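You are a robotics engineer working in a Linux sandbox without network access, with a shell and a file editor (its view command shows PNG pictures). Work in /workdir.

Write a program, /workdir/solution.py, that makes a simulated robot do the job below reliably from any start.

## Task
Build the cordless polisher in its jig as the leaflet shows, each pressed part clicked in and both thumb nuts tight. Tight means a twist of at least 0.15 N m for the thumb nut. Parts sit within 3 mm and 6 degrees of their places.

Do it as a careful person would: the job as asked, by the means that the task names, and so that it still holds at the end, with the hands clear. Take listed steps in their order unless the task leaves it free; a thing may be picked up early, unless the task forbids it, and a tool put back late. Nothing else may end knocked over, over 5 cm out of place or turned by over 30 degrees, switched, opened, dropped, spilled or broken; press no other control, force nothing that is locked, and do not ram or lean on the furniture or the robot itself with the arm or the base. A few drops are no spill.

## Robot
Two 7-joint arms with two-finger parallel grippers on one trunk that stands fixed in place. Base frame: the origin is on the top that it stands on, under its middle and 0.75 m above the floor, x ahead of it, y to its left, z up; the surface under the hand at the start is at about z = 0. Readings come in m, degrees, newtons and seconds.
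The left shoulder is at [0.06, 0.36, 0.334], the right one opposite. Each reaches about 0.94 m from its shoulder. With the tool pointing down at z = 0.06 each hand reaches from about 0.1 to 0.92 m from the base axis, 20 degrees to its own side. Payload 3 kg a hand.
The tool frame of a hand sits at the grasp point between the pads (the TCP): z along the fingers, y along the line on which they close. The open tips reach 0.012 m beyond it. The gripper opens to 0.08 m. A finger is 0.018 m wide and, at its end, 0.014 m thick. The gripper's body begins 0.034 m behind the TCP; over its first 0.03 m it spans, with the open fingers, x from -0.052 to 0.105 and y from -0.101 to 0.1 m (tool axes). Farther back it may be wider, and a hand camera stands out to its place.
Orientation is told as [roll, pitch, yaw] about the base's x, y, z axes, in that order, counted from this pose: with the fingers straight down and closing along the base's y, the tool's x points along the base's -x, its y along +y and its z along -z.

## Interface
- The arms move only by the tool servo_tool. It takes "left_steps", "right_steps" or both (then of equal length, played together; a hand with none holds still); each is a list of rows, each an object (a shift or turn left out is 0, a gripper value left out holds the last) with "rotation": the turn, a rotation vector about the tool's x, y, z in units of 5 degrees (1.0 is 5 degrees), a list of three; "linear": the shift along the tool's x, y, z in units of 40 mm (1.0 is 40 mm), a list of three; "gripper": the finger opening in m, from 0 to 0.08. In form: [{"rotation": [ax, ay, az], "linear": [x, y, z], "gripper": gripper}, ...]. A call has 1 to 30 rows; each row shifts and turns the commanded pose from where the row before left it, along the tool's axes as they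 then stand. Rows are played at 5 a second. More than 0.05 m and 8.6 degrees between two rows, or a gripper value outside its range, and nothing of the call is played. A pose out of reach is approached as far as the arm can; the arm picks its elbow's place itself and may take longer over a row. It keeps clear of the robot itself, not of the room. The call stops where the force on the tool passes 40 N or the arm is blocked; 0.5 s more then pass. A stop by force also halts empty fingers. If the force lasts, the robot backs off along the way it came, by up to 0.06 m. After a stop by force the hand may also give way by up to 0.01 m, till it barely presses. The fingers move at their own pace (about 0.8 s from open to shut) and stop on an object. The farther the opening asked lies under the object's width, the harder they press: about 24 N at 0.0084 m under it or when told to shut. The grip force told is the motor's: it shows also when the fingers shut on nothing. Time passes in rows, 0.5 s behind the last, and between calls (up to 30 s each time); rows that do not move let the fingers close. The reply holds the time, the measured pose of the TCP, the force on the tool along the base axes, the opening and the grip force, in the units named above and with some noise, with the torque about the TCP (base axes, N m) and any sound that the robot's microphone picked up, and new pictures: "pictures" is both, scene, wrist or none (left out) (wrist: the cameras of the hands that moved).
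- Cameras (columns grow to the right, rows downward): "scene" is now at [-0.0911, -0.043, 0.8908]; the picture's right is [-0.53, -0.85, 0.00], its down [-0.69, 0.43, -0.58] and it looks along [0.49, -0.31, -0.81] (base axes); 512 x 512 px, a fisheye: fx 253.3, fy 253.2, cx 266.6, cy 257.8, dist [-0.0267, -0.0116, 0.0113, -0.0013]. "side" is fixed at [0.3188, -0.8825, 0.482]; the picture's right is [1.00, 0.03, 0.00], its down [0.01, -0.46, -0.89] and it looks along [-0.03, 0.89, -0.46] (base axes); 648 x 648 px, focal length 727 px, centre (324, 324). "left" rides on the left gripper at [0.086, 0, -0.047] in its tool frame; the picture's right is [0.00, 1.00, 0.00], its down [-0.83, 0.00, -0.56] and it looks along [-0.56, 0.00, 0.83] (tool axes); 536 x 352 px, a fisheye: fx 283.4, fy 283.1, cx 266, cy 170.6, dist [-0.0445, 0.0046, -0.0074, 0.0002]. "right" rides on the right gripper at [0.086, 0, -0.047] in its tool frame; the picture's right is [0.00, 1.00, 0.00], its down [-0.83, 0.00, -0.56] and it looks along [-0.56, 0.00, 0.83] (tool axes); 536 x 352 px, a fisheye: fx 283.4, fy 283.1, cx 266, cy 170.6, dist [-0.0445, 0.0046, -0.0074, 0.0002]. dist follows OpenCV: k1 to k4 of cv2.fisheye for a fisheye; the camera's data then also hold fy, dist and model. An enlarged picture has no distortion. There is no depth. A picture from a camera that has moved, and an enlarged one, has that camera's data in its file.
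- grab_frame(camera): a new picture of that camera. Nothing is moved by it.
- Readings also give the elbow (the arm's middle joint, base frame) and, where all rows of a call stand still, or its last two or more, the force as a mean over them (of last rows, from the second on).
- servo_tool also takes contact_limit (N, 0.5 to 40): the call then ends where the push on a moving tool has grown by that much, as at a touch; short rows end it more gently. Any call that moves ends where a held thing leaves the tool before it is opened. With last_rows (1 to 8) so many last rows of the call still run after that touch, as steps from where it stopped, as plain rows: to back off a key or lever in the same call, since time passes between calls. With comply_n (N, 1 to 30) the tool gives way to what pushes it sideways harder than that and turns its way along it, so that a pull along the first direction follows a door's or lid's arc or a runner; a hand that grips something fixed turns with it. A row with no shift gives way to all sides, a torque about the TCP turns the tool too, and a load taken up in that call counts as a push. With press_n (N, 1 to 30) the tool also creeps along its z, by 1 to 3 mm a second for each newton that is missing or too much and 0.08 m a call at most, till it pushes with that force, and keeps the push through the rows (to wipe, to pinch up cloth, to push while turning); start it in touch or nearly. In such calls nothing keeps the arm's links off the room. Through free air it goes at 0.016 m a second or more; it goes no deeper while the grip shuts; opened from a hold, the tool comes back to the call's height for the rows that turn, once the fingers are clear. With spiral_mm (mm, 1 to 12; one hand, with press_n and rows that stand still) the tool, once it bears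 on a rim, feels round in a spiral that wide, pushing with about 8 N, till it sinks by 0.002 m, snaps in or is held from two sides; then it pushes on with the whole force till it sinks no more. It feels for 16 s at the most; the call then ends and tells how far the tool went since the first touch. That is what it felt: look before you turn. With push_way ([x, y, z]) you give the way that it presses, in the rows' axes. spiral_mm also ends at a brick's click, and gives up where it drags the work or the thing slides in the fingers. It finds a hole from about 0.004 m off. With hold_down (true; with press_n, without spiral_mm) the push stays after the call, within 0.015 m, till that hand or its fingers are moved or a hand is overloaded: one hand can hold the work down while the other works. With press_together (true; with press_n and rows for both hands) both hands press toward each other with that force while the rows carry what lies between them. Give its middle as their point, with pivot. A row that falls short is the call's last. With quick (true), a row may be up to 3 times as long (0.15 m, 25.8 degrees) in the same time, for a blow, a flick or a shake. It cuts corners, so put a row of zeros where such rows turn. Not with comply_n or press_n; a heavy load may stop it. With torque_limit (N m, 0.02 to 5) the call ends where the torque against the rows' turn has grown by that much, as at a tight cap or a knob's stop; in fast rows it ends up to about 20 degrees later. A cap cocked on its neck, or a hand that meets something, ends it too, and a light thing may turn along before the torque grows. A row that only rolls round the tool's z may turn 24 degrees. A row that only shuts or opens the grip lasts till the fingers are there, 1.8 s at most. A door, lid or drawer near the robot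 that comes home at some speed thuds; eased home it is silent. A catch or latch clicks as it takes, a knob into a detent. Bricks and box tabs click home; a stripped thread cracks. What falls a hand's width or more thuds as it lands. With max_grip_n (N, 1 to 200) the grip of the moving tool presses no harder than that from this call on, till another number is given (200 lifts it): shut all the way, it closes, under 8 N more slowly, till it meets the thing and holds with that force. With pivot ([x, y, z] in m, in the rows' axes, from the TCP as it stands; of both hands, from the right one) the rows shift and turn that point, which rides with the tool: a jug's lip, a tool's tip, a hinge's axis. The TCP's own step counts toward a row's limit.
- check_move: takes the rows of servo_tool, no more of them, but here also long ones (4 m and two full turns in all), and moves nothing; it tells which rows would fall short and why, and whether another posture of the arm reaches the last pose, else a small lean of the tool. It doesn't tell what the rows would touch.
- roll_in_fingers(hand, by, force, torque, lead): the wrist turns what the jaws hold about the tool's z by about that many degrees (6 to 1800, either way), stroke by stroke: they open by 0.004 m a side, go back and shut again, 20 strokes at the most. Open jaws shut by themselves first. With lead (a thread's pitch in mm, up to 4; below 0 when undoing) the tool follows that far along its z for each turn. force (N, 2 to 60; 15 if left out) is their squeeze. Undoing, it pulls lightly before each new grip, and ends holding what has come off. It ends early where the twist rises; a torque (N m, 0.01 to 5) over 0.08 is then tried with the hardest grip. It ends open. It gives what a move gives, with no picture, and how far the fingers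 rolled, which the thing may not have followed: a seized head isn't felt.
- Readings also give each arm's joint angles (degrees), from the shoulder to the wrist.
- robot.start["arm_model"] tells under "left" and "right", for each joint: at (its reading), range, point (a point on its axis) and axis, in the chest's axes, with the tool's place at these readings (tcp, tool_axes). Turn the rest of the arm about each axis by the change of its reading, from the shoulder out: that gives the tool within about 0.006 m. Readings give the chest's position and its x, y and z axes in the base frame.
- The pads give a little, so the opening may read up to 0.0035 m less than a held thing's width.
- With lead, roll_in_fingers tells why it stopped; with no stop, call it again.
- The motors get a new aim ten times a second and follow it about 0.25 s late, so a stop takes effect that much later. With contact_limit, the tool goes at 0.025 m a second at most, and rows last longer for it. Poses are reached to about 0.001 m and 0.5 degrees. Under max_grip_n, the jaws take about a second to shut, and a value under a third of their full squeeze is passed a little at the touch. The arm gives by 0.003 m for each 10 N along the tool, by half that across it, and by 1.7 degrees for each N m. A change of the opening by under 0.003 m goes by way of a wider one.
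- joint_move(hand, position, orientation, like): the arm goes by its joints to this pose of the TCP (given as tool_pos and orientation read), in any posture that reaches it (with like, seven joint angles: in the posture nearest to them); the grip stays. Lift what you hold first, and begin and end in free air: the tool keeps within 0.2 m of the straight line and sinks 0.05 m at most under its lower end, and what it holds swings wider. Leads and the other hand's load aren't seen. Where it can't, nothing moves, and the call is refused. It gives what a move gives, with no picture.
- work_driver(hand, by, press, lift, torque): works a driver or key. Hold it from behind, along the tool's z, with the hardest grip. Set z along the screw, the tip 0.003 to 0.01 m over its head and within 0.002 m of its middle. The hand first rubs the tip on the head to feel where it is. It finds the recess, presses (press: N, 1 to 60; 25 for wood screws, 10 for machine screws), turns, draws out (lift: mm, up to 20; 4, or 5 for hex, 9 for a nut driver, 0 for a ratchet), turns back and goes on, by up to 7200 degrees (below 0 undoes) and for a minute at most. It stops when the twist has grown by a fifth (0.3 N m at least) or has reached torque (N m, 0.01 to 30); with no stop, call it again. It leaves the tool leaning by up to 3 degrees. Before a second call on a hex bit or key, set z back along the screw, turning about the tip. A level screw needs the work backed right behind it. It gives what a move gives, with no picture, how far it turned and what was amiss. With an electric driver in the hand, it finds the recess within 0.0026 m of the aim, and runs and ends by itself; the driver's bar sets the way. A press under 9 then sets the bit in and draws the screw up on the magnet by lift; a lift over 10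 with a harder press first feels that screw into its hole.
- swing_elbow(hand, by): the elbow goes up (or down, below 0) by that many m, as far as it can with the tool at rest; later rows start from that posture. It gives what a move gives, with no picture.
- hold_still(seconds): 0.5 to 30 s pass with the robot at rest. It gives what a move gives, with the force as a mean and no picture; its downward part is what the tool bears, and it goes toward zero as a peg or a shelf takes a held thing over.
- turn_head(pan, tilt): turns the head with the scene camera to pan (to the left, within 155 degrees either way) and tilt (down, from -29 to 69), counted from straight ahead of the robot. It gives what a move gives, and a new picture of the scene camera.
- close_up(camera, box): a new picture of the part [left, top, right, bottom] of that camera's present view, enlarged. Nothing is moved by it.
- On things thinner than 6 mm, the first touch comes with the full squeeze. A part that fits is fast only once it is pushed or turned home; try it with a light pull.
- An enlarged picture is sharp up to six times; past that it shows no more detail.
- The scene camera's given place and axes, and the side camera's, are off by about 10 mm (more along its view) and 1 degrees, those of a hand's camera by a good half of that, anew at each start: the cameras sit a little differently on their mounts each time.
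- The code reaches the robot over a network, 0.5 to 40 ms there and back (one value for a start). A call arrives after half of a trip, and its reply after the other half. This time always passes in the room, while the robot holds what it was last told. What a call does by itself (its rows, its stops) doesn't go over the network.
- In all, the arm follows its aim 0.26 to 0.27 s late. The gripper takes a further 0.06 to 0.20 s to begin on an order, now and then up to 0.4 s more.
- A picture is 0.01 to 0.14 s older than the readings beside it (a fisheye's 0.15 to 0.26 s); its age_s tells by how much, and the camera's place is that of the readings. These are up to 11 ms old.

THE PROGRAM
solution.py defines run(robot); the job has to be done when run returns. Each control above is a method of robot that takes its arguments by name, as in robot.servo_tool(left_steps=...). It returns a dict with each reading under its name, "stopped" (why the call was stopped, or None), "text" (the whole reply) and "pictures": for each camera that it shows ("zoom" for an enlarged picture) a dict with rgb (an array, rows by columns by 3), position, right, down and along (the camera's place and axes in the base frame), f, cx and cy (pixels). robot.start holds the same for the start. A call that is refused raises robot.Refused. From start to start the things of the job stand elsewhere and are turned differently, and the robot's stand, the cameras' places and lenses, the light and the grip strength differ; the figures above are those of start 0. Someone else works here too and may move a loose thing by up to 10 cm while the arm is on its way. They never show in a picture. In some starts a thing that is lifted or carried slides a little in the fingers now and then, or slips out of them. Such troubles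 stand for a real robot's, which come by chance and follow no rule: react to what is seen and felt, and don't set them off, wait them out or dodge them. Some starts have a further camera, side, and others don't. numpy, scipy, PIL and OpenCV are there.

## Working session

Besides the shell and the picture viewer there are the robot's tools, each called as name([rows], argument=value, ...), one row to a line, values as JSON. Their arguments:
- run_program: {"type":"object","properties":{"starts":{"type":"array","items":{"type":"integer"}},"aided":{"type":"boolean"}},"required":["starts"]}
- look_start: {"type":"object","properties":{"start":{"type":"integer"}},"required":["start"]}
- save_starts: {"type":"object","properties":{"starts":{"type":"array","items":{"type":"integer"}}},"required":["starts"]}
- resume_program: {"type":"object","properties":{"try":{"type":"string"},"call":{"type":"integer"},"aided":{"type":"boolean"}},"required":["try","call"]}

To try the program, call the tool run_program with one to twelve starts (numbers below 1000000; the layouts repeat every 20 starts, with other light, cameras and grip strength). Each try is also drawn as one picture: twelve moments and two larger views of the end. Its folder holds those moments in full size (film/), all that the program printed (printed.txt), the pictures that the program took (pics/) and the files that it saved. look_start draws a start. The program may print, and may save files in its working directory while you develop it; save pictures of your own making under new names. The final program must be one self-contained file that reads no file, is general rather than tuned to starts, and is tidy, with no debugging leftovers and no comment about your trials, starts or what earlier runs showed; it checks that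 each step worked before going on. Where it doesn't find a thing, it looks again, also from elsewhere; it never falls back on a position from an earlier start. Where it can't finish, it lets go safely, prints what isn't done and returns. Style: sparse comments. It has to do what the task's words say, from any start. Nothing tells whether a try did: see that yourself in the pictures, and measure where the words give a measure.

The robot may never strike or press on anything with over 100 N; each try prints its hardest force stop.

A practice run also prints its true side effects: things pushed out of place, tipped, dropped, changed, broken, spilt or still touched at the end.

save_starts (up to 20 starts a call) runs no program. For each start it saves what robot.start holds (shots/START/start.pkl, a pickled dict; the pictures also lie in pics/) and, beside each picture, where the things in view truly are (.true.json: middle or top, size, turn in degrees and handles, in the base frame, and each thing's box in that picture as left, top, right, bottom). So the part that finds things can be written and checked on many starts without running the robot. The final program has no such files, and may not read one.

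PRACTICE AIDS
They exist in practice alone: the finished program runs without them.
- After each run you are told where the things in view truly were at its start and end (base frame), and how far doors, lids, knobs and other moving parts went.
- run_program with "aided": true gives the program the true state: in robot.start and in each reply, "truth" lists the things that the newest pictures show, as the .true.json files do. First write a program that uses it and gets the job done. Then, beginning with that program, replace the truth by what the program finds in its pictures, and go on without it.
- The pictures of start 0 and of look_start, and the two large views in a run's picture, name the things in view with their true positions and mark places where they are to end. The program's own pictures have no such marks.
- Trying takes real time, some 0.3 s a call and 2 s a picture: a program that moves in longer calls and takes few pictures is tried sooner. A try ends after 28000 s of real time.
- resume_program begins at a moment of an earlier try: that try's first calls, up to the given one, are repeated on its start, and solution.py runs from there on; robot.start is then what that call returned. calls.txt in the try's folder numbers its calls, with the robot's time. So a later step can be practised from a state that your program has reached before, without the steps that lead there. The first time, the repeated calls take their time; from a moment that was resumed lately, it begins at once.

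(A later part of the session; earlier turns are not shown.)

```bash
cd /workdir; wc -l dev/*.py; cat dev/p3_job.py
```

```text
    52 dev/ba.py
    66 dev/base.py
    24 dev/build.py
     8 dev/ed.py
     5 dev/exp.py
    93 dev/head_old.py
    31 dev/kin.py
    74 dev/mech.py
    13 dev/mont.py
    44 dev/opt.py
    70 dev/p0_dev.py
   669 dev/p1_vision.py
   279 dev/p2_arm.py
  1095 dev/p3_job.py
  2113 dev/sol.py
    29 dev/stats.py
    42 dev/tv.py
  4707 total


# ---------------------------------------------------------------- the job

@dataclass
class Cap:
    """A part that, pushed on in the fingers, would lever the one under it loose. It is let slide down and then tapped."""
    depth: float      # how far onto its pin it is let go
    brim: float       # radius at which its underside can press that pin home again
    aside: float      # how far off its axis the hand taps it


@dataclass(eq=False)
class Step:
    """Heights are those of the part's underside above the mat, except `tip`, which counts from that underside."""
    name: str
    kind: str
    u: float          # place along the housing
    seat: float
    entry: float      # where it would stand on the rim of its seat, or on its pin
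    width: float      # between the fingers
    tip: float        # fingertips when it is held
    clicks: bool = False
    pin: Shape = None
    cap: Cap = None
    turns: tuple = (0, 180)   # hand's yaw against the housing when it is put in
    offset: float = 0.0       # grip along the part
    leans: tuple = (0, -8, -16)

    @property
    def height(self):
        return SHAPES[self.kind].height


STEPS = [
    Step('ball bearing', 'bearing', SPINDLE_U, 4, 10, 26, 6, turns=(90, 270)),
    Step('geared spindle', 'spindle', SPINDLE_U, 4.3, 15, 8, 34, True),
    Step('spindle bush', 'bush', SPINDLE_U, 20.3, 62.3, 18, 3, pin=SPINDLE_PIN),
    Step('motor', 'motor', POCKETS['motor'][0], 4, 11, 28, 7, turns=(0,), offset=-11, leans=(-16, -8)),
    Step('switch', 'switch', POCKETS['switch'][0], 4, 11, 24, 11, True),
    Step('speed control', 'speed', POCKETS['speed'][0], 4, 11, 36, 12, True),
    Step('battery pack', 'battery', POCKETS['battery'][0], 4, 11, 38, 11),
    Step('top shell', 'lid', 0, RIM_Z, 41, 56, 9, leans=(0,)),
    Step('first thumb nut', 'nut', STUD_US[0], LID_Z, 47, 19.5, 3, pin=STUD_PIN, leans=(0,)),
    Step('second thumb nut', 'nut', STUD_US[1], LID_Z, 47, 19.5, 3, pin=STUD_PIN, leans=(0,)),
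    Step('power button', 'button', POCKETS['switch'][0], 38.2, 47, 17, 3, True, STEM_PIN, Cap(2.8, 5.8, 0)),
    Step('speed wheel', 'wheel', POCKETS['speed'][0], 38.7, 47, 16, 3, True, STEM_PIN),
    Step('balance ring', 'ring', SPINDLE_U, LID_Z, 62.3, 32, 3, pin=SPINDLE_PIN),
    Step('backing plate', 'plate', SPINDLE_U, 50, 62.3, 50, 8, True, SPINDLE_PIN, Cap(2.1, 7.6, 15)),
    Step('polishing pad', 'pad', SPINDLE_U, 71, 77, 56, 8, True, PLATE_PIN, Cap(0.1, 0, 15)),
]
JIG = np.vstack([HOUSING.lines[:, :3], fill(264, 46, FLOOR_Z, step=5)] + [circle(3, 47, u) for u in STUD_US]
                + [fill(164, 10, 12, step=4) + [0, v, 0] for v in (-34, 34)]
                + [fill(11, 34, 12, u, 4) for u in (-143.5, 143.5)])
HOVER, MAT_EDGE, UNCLICKED = 85.0, 112.0, 1.4
POSSIBLE, LIKELY, CLEAR, SURE = 0.5, 0.58, 0.72, 0.85  # merits of a sighting


def bulk(kind):
    """Points on the upper side of a part."""
    shape = SHAPES[kind]
    points = np.vstack([shape.face, *shape.solids] + [rim[::3, :3] for rim in shape.rims])
    return np.vstack([points, fill(274, 56, 24, step=5)]) if kind == 'lid' else points


def aligned(kind, T, like):
    """The same pose of a part, counted with the heading nearest to that of `like`."""
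    period = SHAPES[kind].period
    return flat(T[:3, 3], heading(like) + (wrap(heading(T) - heading(like), period) if period else 0))


def alike(kind, a, b):
    return np.linalg.norm((a - b)[:3, 3]) < 4 and abs(wrap(heading(aligned(kind, a, b)) - heading(b))) < 5


def near(a, b):
    return np.hypot(*(a - b)[:2, 3]) < 12


def tumbled(kind, T):
    return kind != 'lid' and tilt(T) > 30


def askew(kind, pitch):
    """How far from upright a part is when it is pitched by this angle."""
    return abs(wrap(pitch, 180 if SHAPES[kind].reversible else 360))


def levelled(step, T):
    """The upright pose that has the gripped stretch of a leaning part in the same place."""
    waist = (step.tip + 3) * UP
    return flat(apply(T, waist) - waist, heading(T))


class Missed(Trouble):
    pass


class Lost(Trouble):
    pass


class Job:
    def __init__(self, robot):
        self.link = Link(robot)
        self.arms = [Arm(self.link, hand) for hand in ('left', 'right')]
        self.arm = self.housing = None
        self.sightings = {kind: [] for kind in SHAPES}
        self.homes = {}       # where the parts lay at first
        self.fixtures = []
        self.done = []
        self.held = None      # pose of the part in the hand
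        self.lost = None      # where the part in work is to be looked for
        self.stuck = None     # a step whose part could not be pressed home
        self.failed = []      # grasps that came to nothing
        self.loose = set()    # steps whose part stays loose under the one on top of it
        self.undoings = 0
        self.setbacks = 0

    @property
    def mat(self):
        return self.housing[2, 3]

    def seat(self, step):
        return self.housing @ flat([step.u, 0, step.seat])

    # -------------------------------------------------------- getting about

    def use(self, arm):
        if arm is not self.arm:
            if self.arm:
                self.arm.withdraw(320)
                self.arm.park()
            self.arm = arm
            arm.come(330)
        elif abs(arm.reading('joint angles')[[2, 4]]).max() > 25 and self.held is None:
            arm.withdraw(200)

    def arms_for(self, place):
        return sorted(self.arms, key=lambda arm: -np.linalg.norm(place[:2] - arm.foot) - 150 * (arm is self.arm))

    def safe_height(self, *goals):
        tallest = max([62] + [step.seat + step.height for step in self.done])
        below = [hang(T) for T in (self.arm.tool, *goals)] + ([] if self.held is None else [np.linalg.norm(self.held[:3, 3])])
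        return (6 if self.housing is None else self.mat) + tallest + 12 + max(below)

    def way_to(self, goal):
        z, here = self.safe_height(goal), self.arm.tool
        way = [at_height(here, z)] * int(here[2, 3] < z - 3) + [at_height(goal, z)] * int(goal[2, 3] < z - 3)
        return way + [goal]

    def obstacles(self, but=None):
        points = [apply(self.housing, JIG)] + [apply(holder, circle(12, 10)) for holder in self.fixtures]
        points += [apply(self.seat(step), bulk(step.kind)) for step in self.done]
        points += [apply(T, bulk(kind)) for kind in SHAPES for T in self.wanted(kind) if but is None or not near(T, but)]
        return np.vstack(points)

    def outreach(self, tool):
        """How far the hand's body stands out beyond the housing's axis, away from the robot."""
        body = apply(tool, [[105, 0, -40], [0, 101, -40], [0, -101, -40]])[:, 0].max()
        return max(body, apply(tool, [0, 0, -200])[0] + 30) - self.housing[0, 3]

    def beyond(self, edge):
        """Stands in for whatever is on the bench past the mat."""
        return apply(self.housing, fill(1200, 120, 95, step=12) - [0, (edge + 60) * np.sign(self.housing[1, 0]), 0])

    def carry(self, step, goal):
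        """Takes the held part to a pose of the hand, clear of all things but no higher than need be."""
        arm, load = self.arm, apply(self.held, np.vstack([bulk(step.kind), np.zeros(3)]))
        points = np.vstack([self.obstacles(), self.beyond(max(MAT_EDGE, self.outreach(arm.tool) + 10))])

        def lowest(T):
            about, heights = around(T, points), self.mat + 14 + max(hang(T), hang(T, load)) + np.arange(0, 190, 3)
            return heights[bisect(heights[:-1], 9, key=lambda z: room_for(at_height(T, z), arm.gap + 1, about, load))]

        def route(v):
            ends = [arm.tool, at_height(goal, arm.tool[2, 3])]
            across = self.housing[:3, 1]
            lane = [moved(T, across * (v - across @ (T - self.housing)[:3, 3])) for T in ends if v is not None]
            path = arm.path(lane + ends[1:], 20)
            heights = [lowest(T) for T in path]
            heights[-1] = max(heights[-1], goal[2, 3])
            return [at_height(T, max(heights[max(i - 1, 0):i + 2])) for i, T in enumerate(path)] + [goal]

        def exposure(way):
            places = np.array([T[:3, 3] for T in [arm.tool] + way])
            return np.linalg.norm(np.diff(places, axis=0), axis=1) @ (places[1:, 2] - self.mat - load[:, 2].max()) ** 2

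        def passable(way):
            return all(arm.reaches([moved(T, [-6, 0, 0]) for T in way[first:-1:2]] + [goal]) for first in (1, 2))
        direct = route(None)
        lanes = [] if step.kind == 'lid' or self.setbacks > 1 else [route(v) for v in range(-80, 81, 20)]
        way = next(way for way in sorted(lanes + [direct], key=exposure) if way is direct or passable(way))
        log('   carry', np.array([T[2, 3] - self.mat - load[:, 2].max() for T in way]).round().astype(int).tolist(), 'x', np.array([T[0, 3] for T in way])[[0, len(way) // 2, -1]].round(), '%.2f' % (exposure(way) / exposure(direct)))  #DEV
        arm.rise(way[0][2, 3], gently=15)
        arm.move(*way[1:], step=24, rest=1)

    # -------------------------------------------------------- finding things

    def begin(self):
        for arm in self.arms:
            arm.rise(420)
        self.arms[1].park()
        guess = self.first_glance()
        for arm in self.arms:
            self.use(arm)
            self.measure_housing(guess if self.housing is None else self.housing)
            for u in (70, 190, 300):
                for kind, merit, T in self.survey(u, 0, [kind for kind in SHAPES if not self.sure_of(kind)]):
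                    self.remember(kind, merit, T)
        self.homes = {kind: self.wanted(kind) for kind in SHAPES}
        self.fixtures = self.wanted('spindle')  # its holder
        for kind, known in self.sightings.items():
            del known[len(self.homes[kind]):]

    def first_glance(self):
        for pan, tilt in ((0, 67), (-30, 60), (30, 60), (0, 50)):
            guess = spot_housing(View(self.link('turn_head', pan=pan, tilt=tilt)['pictures']['scene']))
            if guess is not None:
                return guess
        raise Trouble('the lower shell was not found')

    def visit(self, way):
        """Follows a way with the open hand, if the arm can."""
        if not self.arm.reaches(way):
            return False
        try:
            self.arm.move(*way, opening=80, rest=2)
        except Trouble as trouble:
            log('TROUBLE visit', trouble)  #DEV
            self.arm.withdraw(200)
            return False
        return True

    def view_of(self, target, radius, yaw, lean=0):
        """Takes the hand's camera to face a place. Gives its picture, or None if the arm does not get there."""
        axes = hand_pose(target, yaw, lean)[:3, :3]
        goal = pose(target - axes @ (CAMERA_AT + 185 * CAMERA_AXES[:, 2]), axes)
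        if self.housing is not None:
            goal[0, 3] = max(goal[0, 3], self.housing[0, 3] - 80) - max(0, self.outreach(goal) - MAT_EDGE - 45)
        inward = np.r_[self.arm.foot - target[:2], 0] / np.linalg.norm(self.arm.foot - target[:2])
        if any(self.visit(self.way_to(moved(goal, pull * inward))) for pull in (0, 45, 90)):
            return self.arm.look(target, radius)

    def measure_housing(self, guess):
        arm, views, poses = self.arm, [], []
        stations = [(60, -90, 0), (65, 0, -20), (-60, 0, 15), (-60, 90, 0)]
        for u, turn, lean in stations + [(0, turn + 20, lean) for _, turn, lean in stations]:
            line = self.arm.outward(guess)
            tag('cal')  #DEV
            view = self.view_of(apply(line, [u, 0, 12]), 78, heading(line) + turn * arm.side, lean)
            T, support = find_housing(view, guess) if view else (None, 0)
            if support < 0.4:
                continue
            log('cal view', desc(T), round(support, 2))  #DEV
            views.append((view, support))
            poses.append(T)
            guess = T
            if len(views) >= 4:
                arm.mount, housing, supports = calibrate([v for v, _ in views], poses, None if self.housing is None else self.mat)
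                log('CAL', arm.hand, arm.mount, desc(housing), np.array(supports))  #DEV
                kept = [together / alone for together, (_, alone) in zip(supports, views)]
                if min(kept) > 0.8:
                    break
                del views[np.argmin(kept)], poses[np.argmin(kept)]
        else:
            raise Trouble(f'the {arm.hand} camera could not measure the lower shell')
        views = [view for view, _ in views]
        if self.housing is None:
            arm.mount, housing, _ = calibrate(views, poses, self.feel_mat(housing))
            log('CAL', arm.hand, arm.mount, desc(housing), np.array(_))  #DEV
        self.housing = housing
        beside = np.vstack([fill(200, 6, 0, step=4) + [0, v, 0] for v in (-50, 50)])
        arm.white = np.median(np.vstack([view.colours(apply(housing, beside)) for view in views]), 0)

    def feel_mat(self, housing):
        """The mat's height, from a touch on a stud."""
        arm, top = self.arm, apply(housing, [STUD_US[0], 0, STUD_Z + TIP])
        arm.move(*self.way_to(hand_pose(top + 8 * UP, heading(arm.outward(housing)))), step=25, opening=0)
        touched = arm.descend(top[2] - 4, 4, 1)
        off = arm.tool[2, 3] - top[2]
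        log('   floor', touched, '%.2f' % (housing[2, 3] + off), arm.reading('force'))  #DEV
        arm.rise(self.safe_height())
        arm.grip(80)
        return housing[2, 3] + off * (touched and abs(off) < 3)

    def measure_studs(self):
        """Sets the housing's pose by its two studs."""
        found = []
        for u in STUD_US:
            foot = self.housing @ flat([u, 0, 0])
            goal = hand_pose(foot[:3, 3] + (45 + HOVER) * UP, heading(self.arm.outward(self.housing)))
            self.arm.move(*self.way_to(goal), rest=2)
            found.append(self.find_pin(STUD_PIN, foot, 42))
        if all(T is not None for T in found):
            first, second = (T[:3, 3] for T in found)
            way = (first - second) / np.linalg.norm(first - second)
            self.housing = flat((first + second - sum(STUD_US) * way) / 2, np.degrees(np.arctan2(way[1], way[0])))
            log('   studs', desc(self.housing), '%.1f' % np.linalg.norm(first - second))  #DEV

    def find_pin(self, shape, foot, height):
        tag('pin', height, foot)  #DEV
        T, support = fit([self.arm.look(foot[:3, 3] + height * UP, 25)], shape, foot, [2, 2, 0, 0, 0, 0])
        log('   pin', round(support, 2), (T - foot)[:2, 3], T[:2, 3])  #DEV
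        return T if support > 0.55 else None

    def survey(self, u, v, kinds):
        """Looks out along the mat from a place given against the housing. Gives (kind, merit, pose) of what it sees."""
< truncated lines 328-810 >
...nk.noticed('snap') and 'pop' not in self.link.events:
                return
        self.link.events.add('pop')
        raise Trouble(f'the part under the {step.name} has come loose')

    def insert(self, step, seat, trust=0.5):
        """Puts the held part in as far as the fingers can take it."""
        self.carry(step, self.holding_at(step, seat, step.entry + 13))
        self.check_hold(step, trust)
        if step.cap:
            return self.thread(step, seat)
        self.enter(step, seat)
        if step.kind != 'nut':
            self.push_home(step)

    def release(self, step):
        self.held = None
        self.arm.grip(step.width + 9)
        self.arm.rise(self.mat + step.seat + step.height + TIP + 12, gently=10)

    def poise(self, top, opening=0, aside=0):
        """Brings the fingertips over a point. They close only when they are clear of the work."""
        arm, along = self.arm, heading(self.housing)
        goal = hand_pose(top + 18 * UP, along + 90 * round((arm.angles(arm.tool)[0] - along) / 90)) @ flat([aside, 0, 0])
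        way = [goal] if np.hypot(*(arm.tool - goal)[:2, 3]) < 12 + aside else self.way_to(goal)
        arm.rise(way[0][2, 3])
        arm.move(*way, step=25, opening=opening, rest=3)
        arm.settle(goal, within=0.6)

    def tap(self, step, seat):
        """Clicks a cap that lies loose on its pin, with no more push than that takes. True if it is home."""
        arm, top = self.arm, np.r_[seat[:2, 3], self.mat + step.seat + SHAPES[step.kind].face[0, 2] + TIP]
        self.poise(top, aside=step.cap.aside)
        self.link.noticed('snap')
        if DEV.jab and not arm.descend(top[2] + 6, 4):  #DEV
            drop = arm.tool[2, 3] - top[2]  #DEV
            for extra in np.arange(0, 3, 0.4):  #DEV
                arm.play(arm.plumb(drop + extra, 5) + [{}] + arm.plumb(-drop - extra, 5))  #DEV
                if 'snap' in self.link.events: log('   jab', extra); break  #DEV
        if 'snap' not in self.link.events:
            arm.descend(top[2] + 3.2, 4)
        pressed = arm.creep(top[2] - 2.5, 8)
        proud = arm.tool[2, 3] - top[2]
        log('   tap', step.kind, step.cap.aside, '%.1f' % proud, arm.reading('force'), sorted(self.link.events))  #DEV
        arm.rise(top[2] + 14)
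        return 'snap' in self.link.events or pressed and proud < 1.2

    def tamp(self, step, limits=(8, 14, 22, 8)):
        """Presses a part home with the fingertips. Gives how high it then stands over its seat."""
        arm, top = self.arm, apply(self.seat(step), [70 * (step.kind == 'lid'), 0, step.height + TIP])
        self.poise(top, 11 if step.kind in ('bush', 'ring') else 0)
        for limit in limits:
            arm.descend(top[2] - 3.5 - 0.3 * limit, limit)
            if step.kind == 'bearing' and arm.tool[2, 3] > top[2] + 2.5:  # cocked on the rim of its seat
                arm.feel_for_hole()
            proud = arm.tool[2, 3] - top[2]
            log('   tamp', step.kind, limit, '%.1f' % proud, arm.reading('force'))  #DEV
            if proud < 0.8:
                break
        arm.rise(top[2] + 12)
        return proud

    def looks_placed(self, step):
        arm, seat = self.arm, moved(self.seat(step), UNCLICKED * bool(step.cap) * UP)
        goal = moved(arm.tool, seat[:3, 3] + (step.height + HOVER) * UP - arm.tool[:3, 3])
        arm.move(*self.way_to(goal), opening=60, rest=2)
        tag('placed', step.kind, seat)  #DEV
        view, shape = self.look_at(step, seat), SHAPES[step.kind]
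        T, support = fit([view], shape, seat, [1, 1, 0, 0, 0, 0.5 * bool(shape.period)])
        log('   placed', round(support, 2), (T - seat)[:2, 3], '%.2f' % wrap(heading(T) - heading(seat)), 'app %.2f' % appearance(view, step.kind, T), DEV.truth(step, seat))  #DEV
        return support * appearance(view, step.kind, T) > 0.5 and np.linalg.norm((T - seat)[:3, 3]) < 2.8

    # -------------------------------------------------------- thumb nuts

    def stroke_start(self, step):
        arm = self.arm
        return arm.side * arm.bearing(self.seat(step)[:3, 3]) + (190 if arm.side > 0 else 100)

    def regrip(self, step, stud, yaw, tip, opening):
        """Lets go of the nut, turns back clear of the stems beside it and takes hold again."""
        arm = self.arm
        back = yaw - arm.angles(arm.tool)[0]
        arm.play([{'gripper': (step.width + 6.5) / 1000}, {}] + arm.plumb(arm.tool[2, 3] - self.mat - 62, 10) + roll(-back))
        goal = hand_pose(np.r_[stud, self.mat + tip + TIP], yaw)
        arm.play(arm.rows([goal]) + [{}, {'gripper': opening / 1000}])

    def screw(self, step, stud):
        """Runs down and tightens the nut that the fingers hold on its stud."""
        arm, start = self.arm, self.stroke_start(step)
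        self.held = None
        arm.play([{}] * 4, press_n=4, comply_n=2)
        for torque in (0.22, 0.22, 0.18):
            for stroke in range(10):
                if stroke:
                    self.regrip(step, stud, start, 42, step.width - 5)
                stopped = arm.play(roll(280, 0.8 if stroke else 1.2), torque_limit=0.1)
                log('   stroke', stroke, stopped, arm.tool[:3, 3], round(arm.angles(arm.tool)[0]), 'gap %.1f' % arm.gap, arm.reading('gripper_force'))  #DEV
                if not arm.holds(step.width):
                    raise Trouble(f'the {step.name} is not between the fingers')
                if stopped:
                    break
            self.regrip(step, stud, heading(self.arm.outward(self.housing)) + 30, 39.5, 0)
            reply = self.link('roll_in_fingers', hand=arm.hand, by=120, force=24, torque=torque, lead=1.0)
            log('   roll', [l for l in reply['text'].splitlines() if 'rolled' in l or 'stopped' in l])  #DEV
            if 'rose to the torque' in reply['text']:
                return
            self.regrip(step, stud, start, 42, step.width - 5)
        raise Trouble(f'the {step.name} did not get tight')

    def take_on_stud(self, step, T):
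        goal = hand_pose(T[:3, 3] + (step.tip + 2 + TIP) * UP, self.stroke_start(step))
        self.arm.move(*self.way_to(moved(goal, 15 * UP)), opening=step.width + 7)
        self.arm.settle(moved(goal, 15 * UP))
        self.arm.descend(goal[2, 3], 5, 4)
        self.arm.grip(step.width - 5)

    # -------------------------------------------------------- the steps

    def stack(self, u):
        return [step for step in self.done if step.u == u and step.clicks]

    def secure(self):
        """Presses the clicked parts that are not yet covered again, for as long as one is heard to pop loose."""
        bare = [step for step in self.done if self.stack(step.u) == [step]]
        for _ in range(5):
            if not self.link.noticed('pop'):
                return
            for step in bare:
                if abs(self.tamp(step, (10, 17))) > 2.5:
                    self.done.remove(step)
                    raise RuntimeError(f'the {step.name} has left its place')
        raise RuntimeError('a pressed part keeps coming loose')

    def prise(self, step):
        """Takes hold of a part that has clicked onto its pin and rocks it till it comes off."""
        arm, seat = self.arm, self.seat(step)
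        tool = self.grasp(step, seat, heading(seat) + self.placing_turn(step), 0, 0.7)
        above = moved(tool, (step.height - step.tip + 8) * UP)
        way = [above] if np.hypot(*(arm.tool - above)[:2, 3]) < 25 else self.way_to(above)
        arm.move(*way, step=25, opening=step.width + 12, rest=4)
        arm.settle(above, within=0.5)
        if arm.descend(tool[2, 3], 5, 4) and arm.tool[2, 3] > tool[2, 3] + 2:
            raise Trouble(f'the fingers met something on their way to the {step.name}')
        arm.grip(0)
        start = arm.tool
        for way in (1, -1, 1):
            arm.play(arm.plumb(arm.tool[2, 3] - start[2, 3] - 3.5, 2))
            self.link.noticed('pop')
            for _ in range(7):
                arm.play([{'rotation': [way * 1.5 / 5, 0, 0]}])
                log('      rock', arm.angles(arm.tool)[2].round(1), (arm.tool - start)[:3, 3], arm.reading('force'), arm.reading('moment'), sorted(self.link.events))  #DEV
                if 'pop' in self.link.events or np.linalg.norm(arm.reading('moment')) > 0.6:
                    break
            arm.play(arm.plumb(-1.5, 2))
            arm.move(moved(start, 5 * UP), moved(start, (7 if step.u == SPINDLE_U else 11) * UP), step=3, rest=6)
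            log('   prised', step.kind, (arm.tool - start)[:3, 3], arm.reading('force'), arm.gap, sorted(self.link.events))  #DEV
            if arm.reading('force')[2] > -2 and arm.holds(step.width):
                self.held = np.linalg.inv(start) @ flat(seat[:3, 3], arm.angles(start)[0] - self.placing_turn(step))
                self.held[1, 3] = 0
                return arm.rise(self.safe_height(), gently=10)
        arm.descend(start[2, 3], 8)
        raise Trouble(f'the {step.name} did not come off again')

    def uncover(self, step):
        """Takes off what was clicked onto a part that has popped loose, so that both can be pressed in anew."""
        self.undoings += 1
        self.setbacks = 0
        for cover in self.stack(step.u)[:0:-1]:
            self.link.noticed('snap')
            try:
                self.prise(cover)
                self.link.events = {'pop'}
            except Trouble as trouble:
                print(f'{step.name}: {trouble}')
                log('TROUBLE', trouble)  #DEV
                self.link.events = set()
                self.loose.add(step)
            self.done.remove(cover)
            if not self.mendable(cover):
                self.recover(cover)
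                self.locate(cover)
            if step in self.loose:
                break

    def reseat(self):
        """Covered parts that popped loose are pushed down through those on top of them."""
        for step in self.loose:
            self.link.noticed('snap')
            self.tamp(self.stack(step.u)[-1], (17, 22))
            if not self.link.noticed('snap'):
                print(f'Not done: the {step.name} popped loose. It is pressed down, but has not clicked again.')

    def on_seat(self, step, T):
        seat = self.seat(step)
        turned = abs(wrap(heading(aligned(step.kind, T, seat)) - heading(seat)))
        level = tilt(T) < (16 if step.kind == 'bearing' else 10)
        return np.hypot(*(T - seat)[:2, 3]) < 3 and level and turned < 4 and T[2, 3] < self.mat + step.entry - 0.5

    def is_home(self, step, seat, proud):
        """Whether a part that was let go at this height over its seat is home. In doubt it is pressed and felt."""
        if step.cap:
            return not self.mendable(step) and (proud == np.inf or self.looks_placed(step)) and self.tap(step, seat)
        clicked = not step.clicks or 'snap' in self.link.events
        return clicked and proud < 1.2 and self.looks_placed(step) or abs(self.tamp(step)) < 2

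    def found_on_seat(self, step):
        """The pose of a part that lies in its seat and only has to be pressed or screwed home, else None."""
        T, seat = self.locate(step), self.seat(step)
        self.use(self.arms_for(T[:3, 3])[0])
        if step.clicks and not near(T, seat):
            self.secure()
        jammed = step is self.stuck and (T - seat)[2, 3] > 1.2 + 2 * bool(step.cap) and step.kind not in ('bearing', 'nut')
        return T if self.on_seat(step, T) and not jammed and not self.mendable(step) else None

    def build(self, step):
        seat = self.found_on_seat(step) if self.held is None else None
        if seat is None:
            seat = self.aim(step)
            if self.held is None:
                self.pick(step)
            try:
                self.insert(step, seat)
            except Missed:
                log('   MISSED')  #DEV
                self.arm.rise(self.safe_height(), gently=30)
                seat = self.aim(step)
                self.insert(step, seat, trust=1)
        else:
            self.forget(seat)
            if step.kind == 'nut':
                self.take_on_stud(step, seat)
        self.lost, proud = seat[:3, 3], np.inf
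        if step.kind == 'nut':
            self.screw(step, seat[:2, 3])
            proud = 0
        elif self.held is not None:
            proud = self.load_height() - step.seat
        if proud < np.inf:
            self.release(step)
        if not self.is_home(step, seat, proud):
            self.stuck = step
            raise Trouble(f'the {step.name} is not in its place')
        self.lost = None
        self.done.append(step)

    def recover(self, step):
        """Frees the hand; a part that it still holds is set down. Notes where the part is to be looked for."""
        arm = self.arm
        if self.held is not None:
            try:
                if arm.gap > 3 and arm.reading('gripper_force') > 3 and not self.link.events & {'left the tool', 'snap'}:
                    self.set_down(step)
            except Trouble as trouble:
                print(f'{step.name}: {trouble}')
            self.held, self.lost = None, (arm.tool @ self.held)[:3, 3]
        if arm.gap > 2:
            arm.grip(max(arm.gap + 6, step.width + 9))
        arm.rise(self.safe_height(), gently=20)

    def complete(self, step):
        self.setbacks = 0
        while step not in self.done:
            try:
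                self.build(step)
            except Trouble as trouble:
                print(f'{step.name}: {trouble}')
                log('TROUBLE', trouble)  #DEV
                self.recover(step)
                self.setbacks += 5 if isinstance(trouble, Lost) else 1
                if self.setbacks > 9:
                    raise
        if step.clicks and step.pin and 'pop' in self.link.events:
            under = self.stack(step.u)[0]
            print(f'{step.name}: the {under.name} under it popped loose')
            log('POPPED under', step.name)  #DEV
            if self.undoings < 12 and under not in self.loose:
                return self.uncover(under)
            self.loose.add(under)
        self.secure()

    def run(self):
        if not DEV.restore(self):  #DEV
          self.begin()
        while len(self.done) < len(STEPS):
            DEV.save(self, STEPS[len(self.done)])  #DEV
            self.complete(STEPS[len(self.done)])
        self.reseat()


def roll(angle, lead=0.0):
    """Rows that turn the tool clockwise about its own axis while it advances by `lead`."""
    count = int(np.ceil(abs(angle) / 23.9))
    return [{'rotation': [0, 0, angle / count / 5], 'linear': [0, 0, lead / count / 40]} for _ in range(count)]


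def run(robot):
    job = Job(robot)
    try:
        job.run()
    except Exception as trouble:
        log(__import__('traceback').format_exc())  #DEV
        print('Stopped:', trouble)
        print('Not done:', ', '.join(step.name for step in STEPS if step not in job.done))
    if job.arm:
        job.arm.rise(250)
```

```bash
cd /workdir; sed -n 326,590p dev/p3_job.py
```

```text
    def remember(self, kind, merit, T):
        """Each spot is taken for the part that it looks most like."""
        if merit >= LIKELY and not self.taken(kind, merit, T):
            self.forget(T)
            self.sightings[kind] = sorted(self.sightings[kind] + [(merit, T)], key=lambda known: -known[0])

    def forget(self, T):
        for known in self.sightings.values():
            known[:] = [(merit, other) for merit, other in known if not near(T, other)]

    def sure_of(self, kind):
        return sum(merit > SURE for merit, _ in self.sightings[kind]) >= sum(step.kind == kind for step in STEPS)

    def wanted(self, kind):
        return [T for _, T in self.sightings[kind][:sum(s.kind == kind and s not in self.done for s in STEPS)]]

    def afloat(self, kind, T):
        """Whether nothing is known to bear a part in this pose."""
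        body, points = apply(T, bulk(kind)), self.obstacles(T)
        under = points[spacing(points, body.mean(0)) < spacing(body, body.mean(0)).max() + 3]
        return not self.mat - 9 < body[:, 2].min() < under[:, 2].max(initial=self.mat) + 3

    def views_of(self, target, radius):
        arm = self.arm
        for twist, lean in ((10, 0), (100, 0), (55, 0), (-40, -20), (40, -20), (0, -35), (145, 0)):
            view = self.view_of(target, radius, arm.side * (arm.bearing(target) + twist), lean)
            if view:
                yield view

    def hunt(self, step, place, reach):
        """Looks at a place from several sides for a part that may lie anyhow. Gives the best (merit, pose)."""
        self.use(self.arms_for(place)[0])
        kind, seat, shape, levels = step.kind, self.seat(step), SHAPES[step.kind], [0]
        if spacing(apply(self.housing, JIG), place).min() < reach:
            levels += [RIM_Z] + [LID_Z] * (step.seat >= RIM_Z)
        target = np.r_[place[:2], self.mat + 10 + np.mean(levels)]
        tag('hunt', step.kind, target)  #DEV
        stations = self.views_of(target, reach + 15 + 60 * (kind == 'lid'))
        views = list(islice(stations, 2))
        if len(views) < 2:
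            return 0.0, seat
        built = [self.seat(other) for other in self.done if other.u != step.u and other.kind != 'lid']

        def rated(found):
            merit, T = found
            doubtful = any(near(T, other) for other in built) or self.afloat(kind, T)
            if merit > 0.45: log('     cand', round(merit, 2), desc(T), 'tilt %.1f' % tilt(T), 'doubt' * int(doubtful), 'taken' * self.taken(kind, merit, T))  #DEV
            known = self.taken(kind, merit, T) or any(near(T, other) for other in self.wanted(kind))
            return 0.0 if known else merit - 0.25 * doubtful, T
        expected = [moved(seat, rise * UP) for rise in np.arange(0, step.entry - step.seat + 2, 2)]
        found = find_in_space(views, kind, [np.r_[place[:2], self.mat + z] for z in levels], reach, expected)
        merit, T = best_of([(0.0, seat), *map(rated, found)])
        if merit < SURE and kind != 'lid':
            views += islice(stations, 1)
            log('     tumbled search')  #DEV
            for other in map(rated, find_tumbled(views, kind, target + 15 * UP, reach, self.mat)):
                if other[0] > merit + 0.03:
                    merit, T = other
                if other[0] > CLEAR:
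                    break
        log('   hunt', place[:2].round(), reach, round(merit, 2), desc(T), 'tilt %.1f' % tilt(T), DEV.truth(step, T))  #DEV
        if abs(T[2, 3] - self.mat) < 1.5 and tilt(T) < 8:
            T = flat(np.r_[T[:2, 3], self.mat], heading(T))
            T, _ = fit(views, shape, T, [2, 2, 0, 0, 0, 2 * bool(shape.period)])
        return merit, T if tilt(T) > 4 else flat(T[:3, 3], heading(T))

    def leads(self, step, last):
        """Places worth a close look, with their reach: where a part was last, what surveys show, the whole mat."""
        place = self.arm.tool[:3, 3] if last is None else last
        if last is not None:
            yield last, 55
        patches = [apply(self.housing, [u, v, 0]) for u in range(-400, 401, 100) for v in (-100, 0, 100)]
        tried, stations = [], list(product(self.arms, (-30, 70, 180, 300, 400), (0, 75, -50)))
        stations += [(None, patch, 0) for patch in patches]

        def remoteness(station):
            arm, u, v = station
            if arm is None:
                return np.linalg.norm(u - place) + (1000 if last is None else 100)
            middle = apply(arm.outward(self.housing), [u + 50, 2 * v * arm.side, 0])
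            return np.linalg.norm(middle - place) + 100 * (arm is not self.arm)
        while stations:
            arm, u, v = stations.pop(min(range(len(stations)), key=lambda i: remoteness(stations[i])))
            if arm is None:
                yield u, 55
                continue
            self.use(arm)
            for kind, merit, T in self.survey(u, v * arm.side, [step.kind])[:2]:
                if merit > 0.45 and not self.taken(kind, merit, T) and not any(near(T, other) for other in tried):
                    tried.append(T)
                    yield T[:3, 3], 20

    def search(self, step):
        last, self.lost, best = self.lost, None, (0.0, None)
        for place, reach in self.leads(step, last):
            found = self.hunt(step, place, reach)
            middle = apply(found[1], step.height / 2 * UP)
            doubtful = found[0] < CLEAR and reach > 20 or spacing(middle, place) > reach and tilt(found[1]) > 4
            if found[0] > 0.4 and doubtful:
                found = self.hunt(step, middle, 20)
            best = best_of([best, found])
            if best[0] > CLEAR:
                break
        if best[0] < LIKELY:
            raise Lost(f'the {step.name} was not found')
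        self.remember(step.kind, 1.0, best[1])

    def locate(self, step):
        if self.lost is not None or not self.sightings[step.kind]:
            self.search(step)
        return min(self.wanted(step.kind), key=lambda T: np.linalg.norm((T - self.seat(step))[:2, 3]))

    def look_at(self, step, T):
        radius = min(np.hypot(*bulk(step.kind)[:, :2].T).max(), 60)
        return self.arm.look(T[:3, 3] + step.height / 2 * UP, radius + step.height / 3 + 12)

    def inspect(self, step, T):
        """A close look at a loose part. Gives its pose, or None if it is not where it was seen before."""
        tag('inspect', step.kind, T)  #DEV
        found = find(self.look_at(step, T), step.kind, T[:3, 3], 8, T)
        log('   inspect', [(round(float(m), 2), desc(T), DEV.truth(step, T)) for m, T in found[:1]], np.array([m for m, T in found[1:3]]))  #DEV
        found = [seen for merit, seen in found if merit > max(POSSIBLE, found[0][0] - 0.1) and alike(step.kind, seen, T)]
        return aligned(step.kind, found[0], T) if found else None

    # -------------------------------------------------------- picking up

    def placing_turn(self, step):
        arm, along = self.arm, heading(self.housing)
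        if step.kind == 'nut':
            return self.stroke_start(step) - along
        return min(step.turns, key=lambda turn: abs(arm.side * arm.unwound(along + turn) - 120))

    def grasp(self, step, T, yaw, lean, lift=0):
        height = step.tip + lift + TIP * np.cos(np.radians(lean)) + 9 * abs(np.sin(np.radians(lean)))
        return hand_pose(apply(levelled(step, T), [step.offset, 0, height]), yaw, lean)

    def upright_grasps(self, step, T):
        """Ways to take a part that stands or leans, as (cost, hand's pose, width, whether the hold is a poor one)."""
        shape = SHAPES[step.kind]
        yaws = heading(T) + self.placing_turn(step) + np.arange(0, 360, shape.period) if shape.period else np.arange(0, 360, 15)
        lifts = [0] + [lift for lift in (2, 4, 6) if step.tip + lift < min(step.height, shape.face[0, 2]) - 2.4]
        for yaw, lean, lift in product(yaws, step.leans, lifts):
            tool = self.grasp(step, T, yaw, lean, lift)
            cant = abs(tool[:3, 1] @ T[:3, 2])
            yield abs(lean - step.leans[0]) / 4 + 25 * cant + (lift and 10 + lift), tool, step.width + 12 * cant, lift or tilt(T) > 4

    def tumbled_grasps(self, step, T):
        """Ways to take a tumbled part so that leaning the hand turns it up again."""
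        shape = SHAPES[step.kind]
        core, body = shape.solids[0], apply(T, np.vstack(shape.solids))
        floor = np.clip(body[:, 2].min(), self.mat - 6, self.mat)
        stretches = [(core, 0, 0)]
        if step.kind == 'spindle':
            stretches += [(core, -7, 1), (core, 10, 2), (GEAR, 0, 25), (shape.solids[2], -7, 25)]
        for (core, along, worse), yaw in product(stretches, range(0, 360, 5 if shape.period or abs(T[2, 2]) < 0.7 else 15)):
            waist = apply(T, (core.min(0) + core.max(0)) / 2 + along * UP)
            top = body[:, 2].max() if shape.period else waist[2] + abs(T[2, 2]) * np.ptp(core[:, 2]) / 2
            forward, side = rot('z', yaw).T[:2]
            across = abs(side @ T[:3, :3])
            cant = np.sqrt(max(0, 1 - across[:2].max() ** 2)) if shape.period else across[2]
            extent = (apply(T, core) if step.kind == 'spindle' else body) @ side
            if cant > 0.4 or np.ptp(extent) > 72:
                continue
            middle = waist + side * ((extent.max() + extent.min()) / 2 - waist @ side)
            pitch = np.degrees(np.arctan2(T[:3, 2] @ forward, T[2, 2]))
            for lean, lift in product((-30, -25, -20, -10, 0, 15, 30, 40), (0, 3, 6, 12)):
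                tool = hand_pose(middle, yaw, lean)
                tool[2, 3] = max(waist[2] + 3, floor + 1.5 + hang(tool)) + lift
                tips = apply(tool, [[-9, 0, TIP], [9, 0, TIP]])[:, 2].min()
                if step.kind == 'spindle' and core is not GEAR and abs(apply(np.linalg.inv(tool) @ T, GEAR)[:, 0]).min() < 10:
                    continue
                if tips < top - 3.5 and apply(np.linalg.inv(tool), body)[:, 2].min() > -30:
                    left = askew(step.kind, pitch + np.arange(-20, 61) - lean).min()
                    shallow = max(0, tips - waist[2] + 5)
                    cost = max(left, 5) / 3 + abs(lean) / 12 + 25 * cant + lift / 4 + shallow / 2 + worse
                    yield cost, tool, np.ptp(extent), True

    def plan(self, step, T):
        """The best grasp that is free and in reach, as (hand's pose, opening, whether the hold is a poor one), or None."""
        arm, points, options = self.arm, self.obstacles(T), []
        grasps = self.tumbled_grasps if tumbled(step.kind, T) else self.upright_grasps
        for (cost, tool, width, poor), spare in product(grasps(step, T), (14, 8)):
            twist = arm.twist(tool)
            room = room_for(tool, width + spare, around(tool, points)) if -105 < twist < 195 else 0
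            if room > 0.8:
                cost += max(0, 7 - room, 14 - 4 * room) + abs(twist - 50) / 50 + (14 - spare) / 3
                cost += max(0, self.outreach(tool) - MAT_EDGE) / 20
                cost += 12 * sum(near(tool, other) and abs(tool - other)[:3, :3].max() < 0.3 for other in self.failed)
                options.append((cost, tool, width + spare, poor))
        tried, barely = set(), None
        for _, tool, opening, poor in sorted(options, key=lambda option: option[0]):
            way, stance = self.way_to(moved(tool, HOVER * UP)) + [tool], tuple(np.round(arm.angles(tool) / [14, 4, 90]))
            if stance not in tried and arm.reaches(way):
                log('   plan', arm.angles(tool)[:2], tool[:3, 3], poor, round(opening, 1), 'tried', len(tried), 'room %.1f' % room_for(tool, opening, points))  #DEV
                if arm.reaches(way + [moved(tool, shift) for shift in ([-3, 3, -1.5], [-3, -3, -1.5])]):
                    return tool, opening, poor
                barely = barely or (tool, opening, poor)
            tried.add(stance)
        return barely

    def approach(self, step):
        """Brings the open fingers over the part. Gives the part's pose, the grasp and whether that is a poor one."""
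        for first in (True, False):
            T = self.locate(step)
            self.lost = T[:3, 3]
            self.forget(T)
            for arm in self.arms_for(T[:3, 3]):
                self.use(arm)
                choice = self.plan(step, T)
                if choice:
                    break
            if not choice:
                raise Lost(f'no way was found to take the {step.name}')
            tool, opening, poor = choice
            self.failed.append(tool)
            arm.move(*self.way_to(moved(tool, HOVER * UP)), opening=opening, rest=2)
            seen = T if tilt(T) > 4 else self.inspect(step, T)
            if seen is not None or not first:
                break
        seen = T if seen is None else seen
        tool = seen @ np.linalg.inv(T) @ tool
        above = moved(tool, (min(step.height - step.tip, 14) + 4) * UP)
        if tilt(T) > 4:
            above = at_height(tool, apply(T, bulk(step.kind))[:, 2].max() + hang(tool) + 5)
        above = moved(above, 15 * bool(self.setbacks) * UP)
        arm.move(above, step=25)
        arm.settle(above, within=0.6)
        return seen, tool, poor

    def pick(self, step):
        T, tool, poor = self.approach(step)
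        arm = self.arm
        if arm.descend(tool[2, 3], 5, 4) and arm.tool[2, 3] > tool[2, 3] + 2:
            raise Trouble(f'the fingers met something on their way to the {step.name}')
        arm.grip(0)
        self.link.events -= {'left the tool', 'snap'}
        if arm.gap > 4:
            self.failed.clear()
        log('   grip', (arm.tool - tool)[:3, 3], 'gap %.1f' % arm.gap, arm.reading('gripper_force'))  #DEV
        if tumbled(step.kind, T) and arm.gap > 4:
            self.held = np.linalg.inv(arm.tool) @ T
            raise Trouble(f'the {step.name} has to be turned up')
        if not arm.holds(step.width):
            raise Trouble(f'the fingers did not close on the {step.name}')
        upright = flat(levelled(step, T)[:3, 3], arm.angles(arm.tool)[0] - self.placing_turn(step))
        self.held, self.lost = np.linalg.inv(arm.tool) @ upright, None
        self.held[1, 3] = 0
        if not self.setbacks:
            self.homes[step.kind].insert(0, T)
        if poor and self.setbacks < 7:
            raise Trouble(f'the {step.name} has to be set down and taken afresh')

    def home_for(self, step):
        """The hand's pose that puts the held part on a place which it or another part has left."""
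        points, radius = self.obstacles(), min(np.hypot(*bulk(step.kind)[:, :2].T).max(), 30)
        for home in sum(self.homes.values(), self.homes[step.kind]):
            choice = spacing(points, home[:3, 3]).min() > radius + 2 and self.plan(step, home)
            if choice:
                return moved(choice[0], home[:3, 3] - (choice[0] @ self.held)[:3, 3])

    def righting_leans(self, step, load):
        """Ways to let go of a tumbled part, as (cost, lean, best twist, height). Failing all, it is laid ready for another try."""
        now, present = askew(step.kind, tilt(self.arm.tool @ self.held)), 5 * round(self.arm.angles(self.arm.tool)[1] / 5)
        easy, most, fall = (26, 41, 1) if step.kind == 'spindle' else (15, max(now - 55, 30), 16)
        for lean in range(-30, 71, 5):
```

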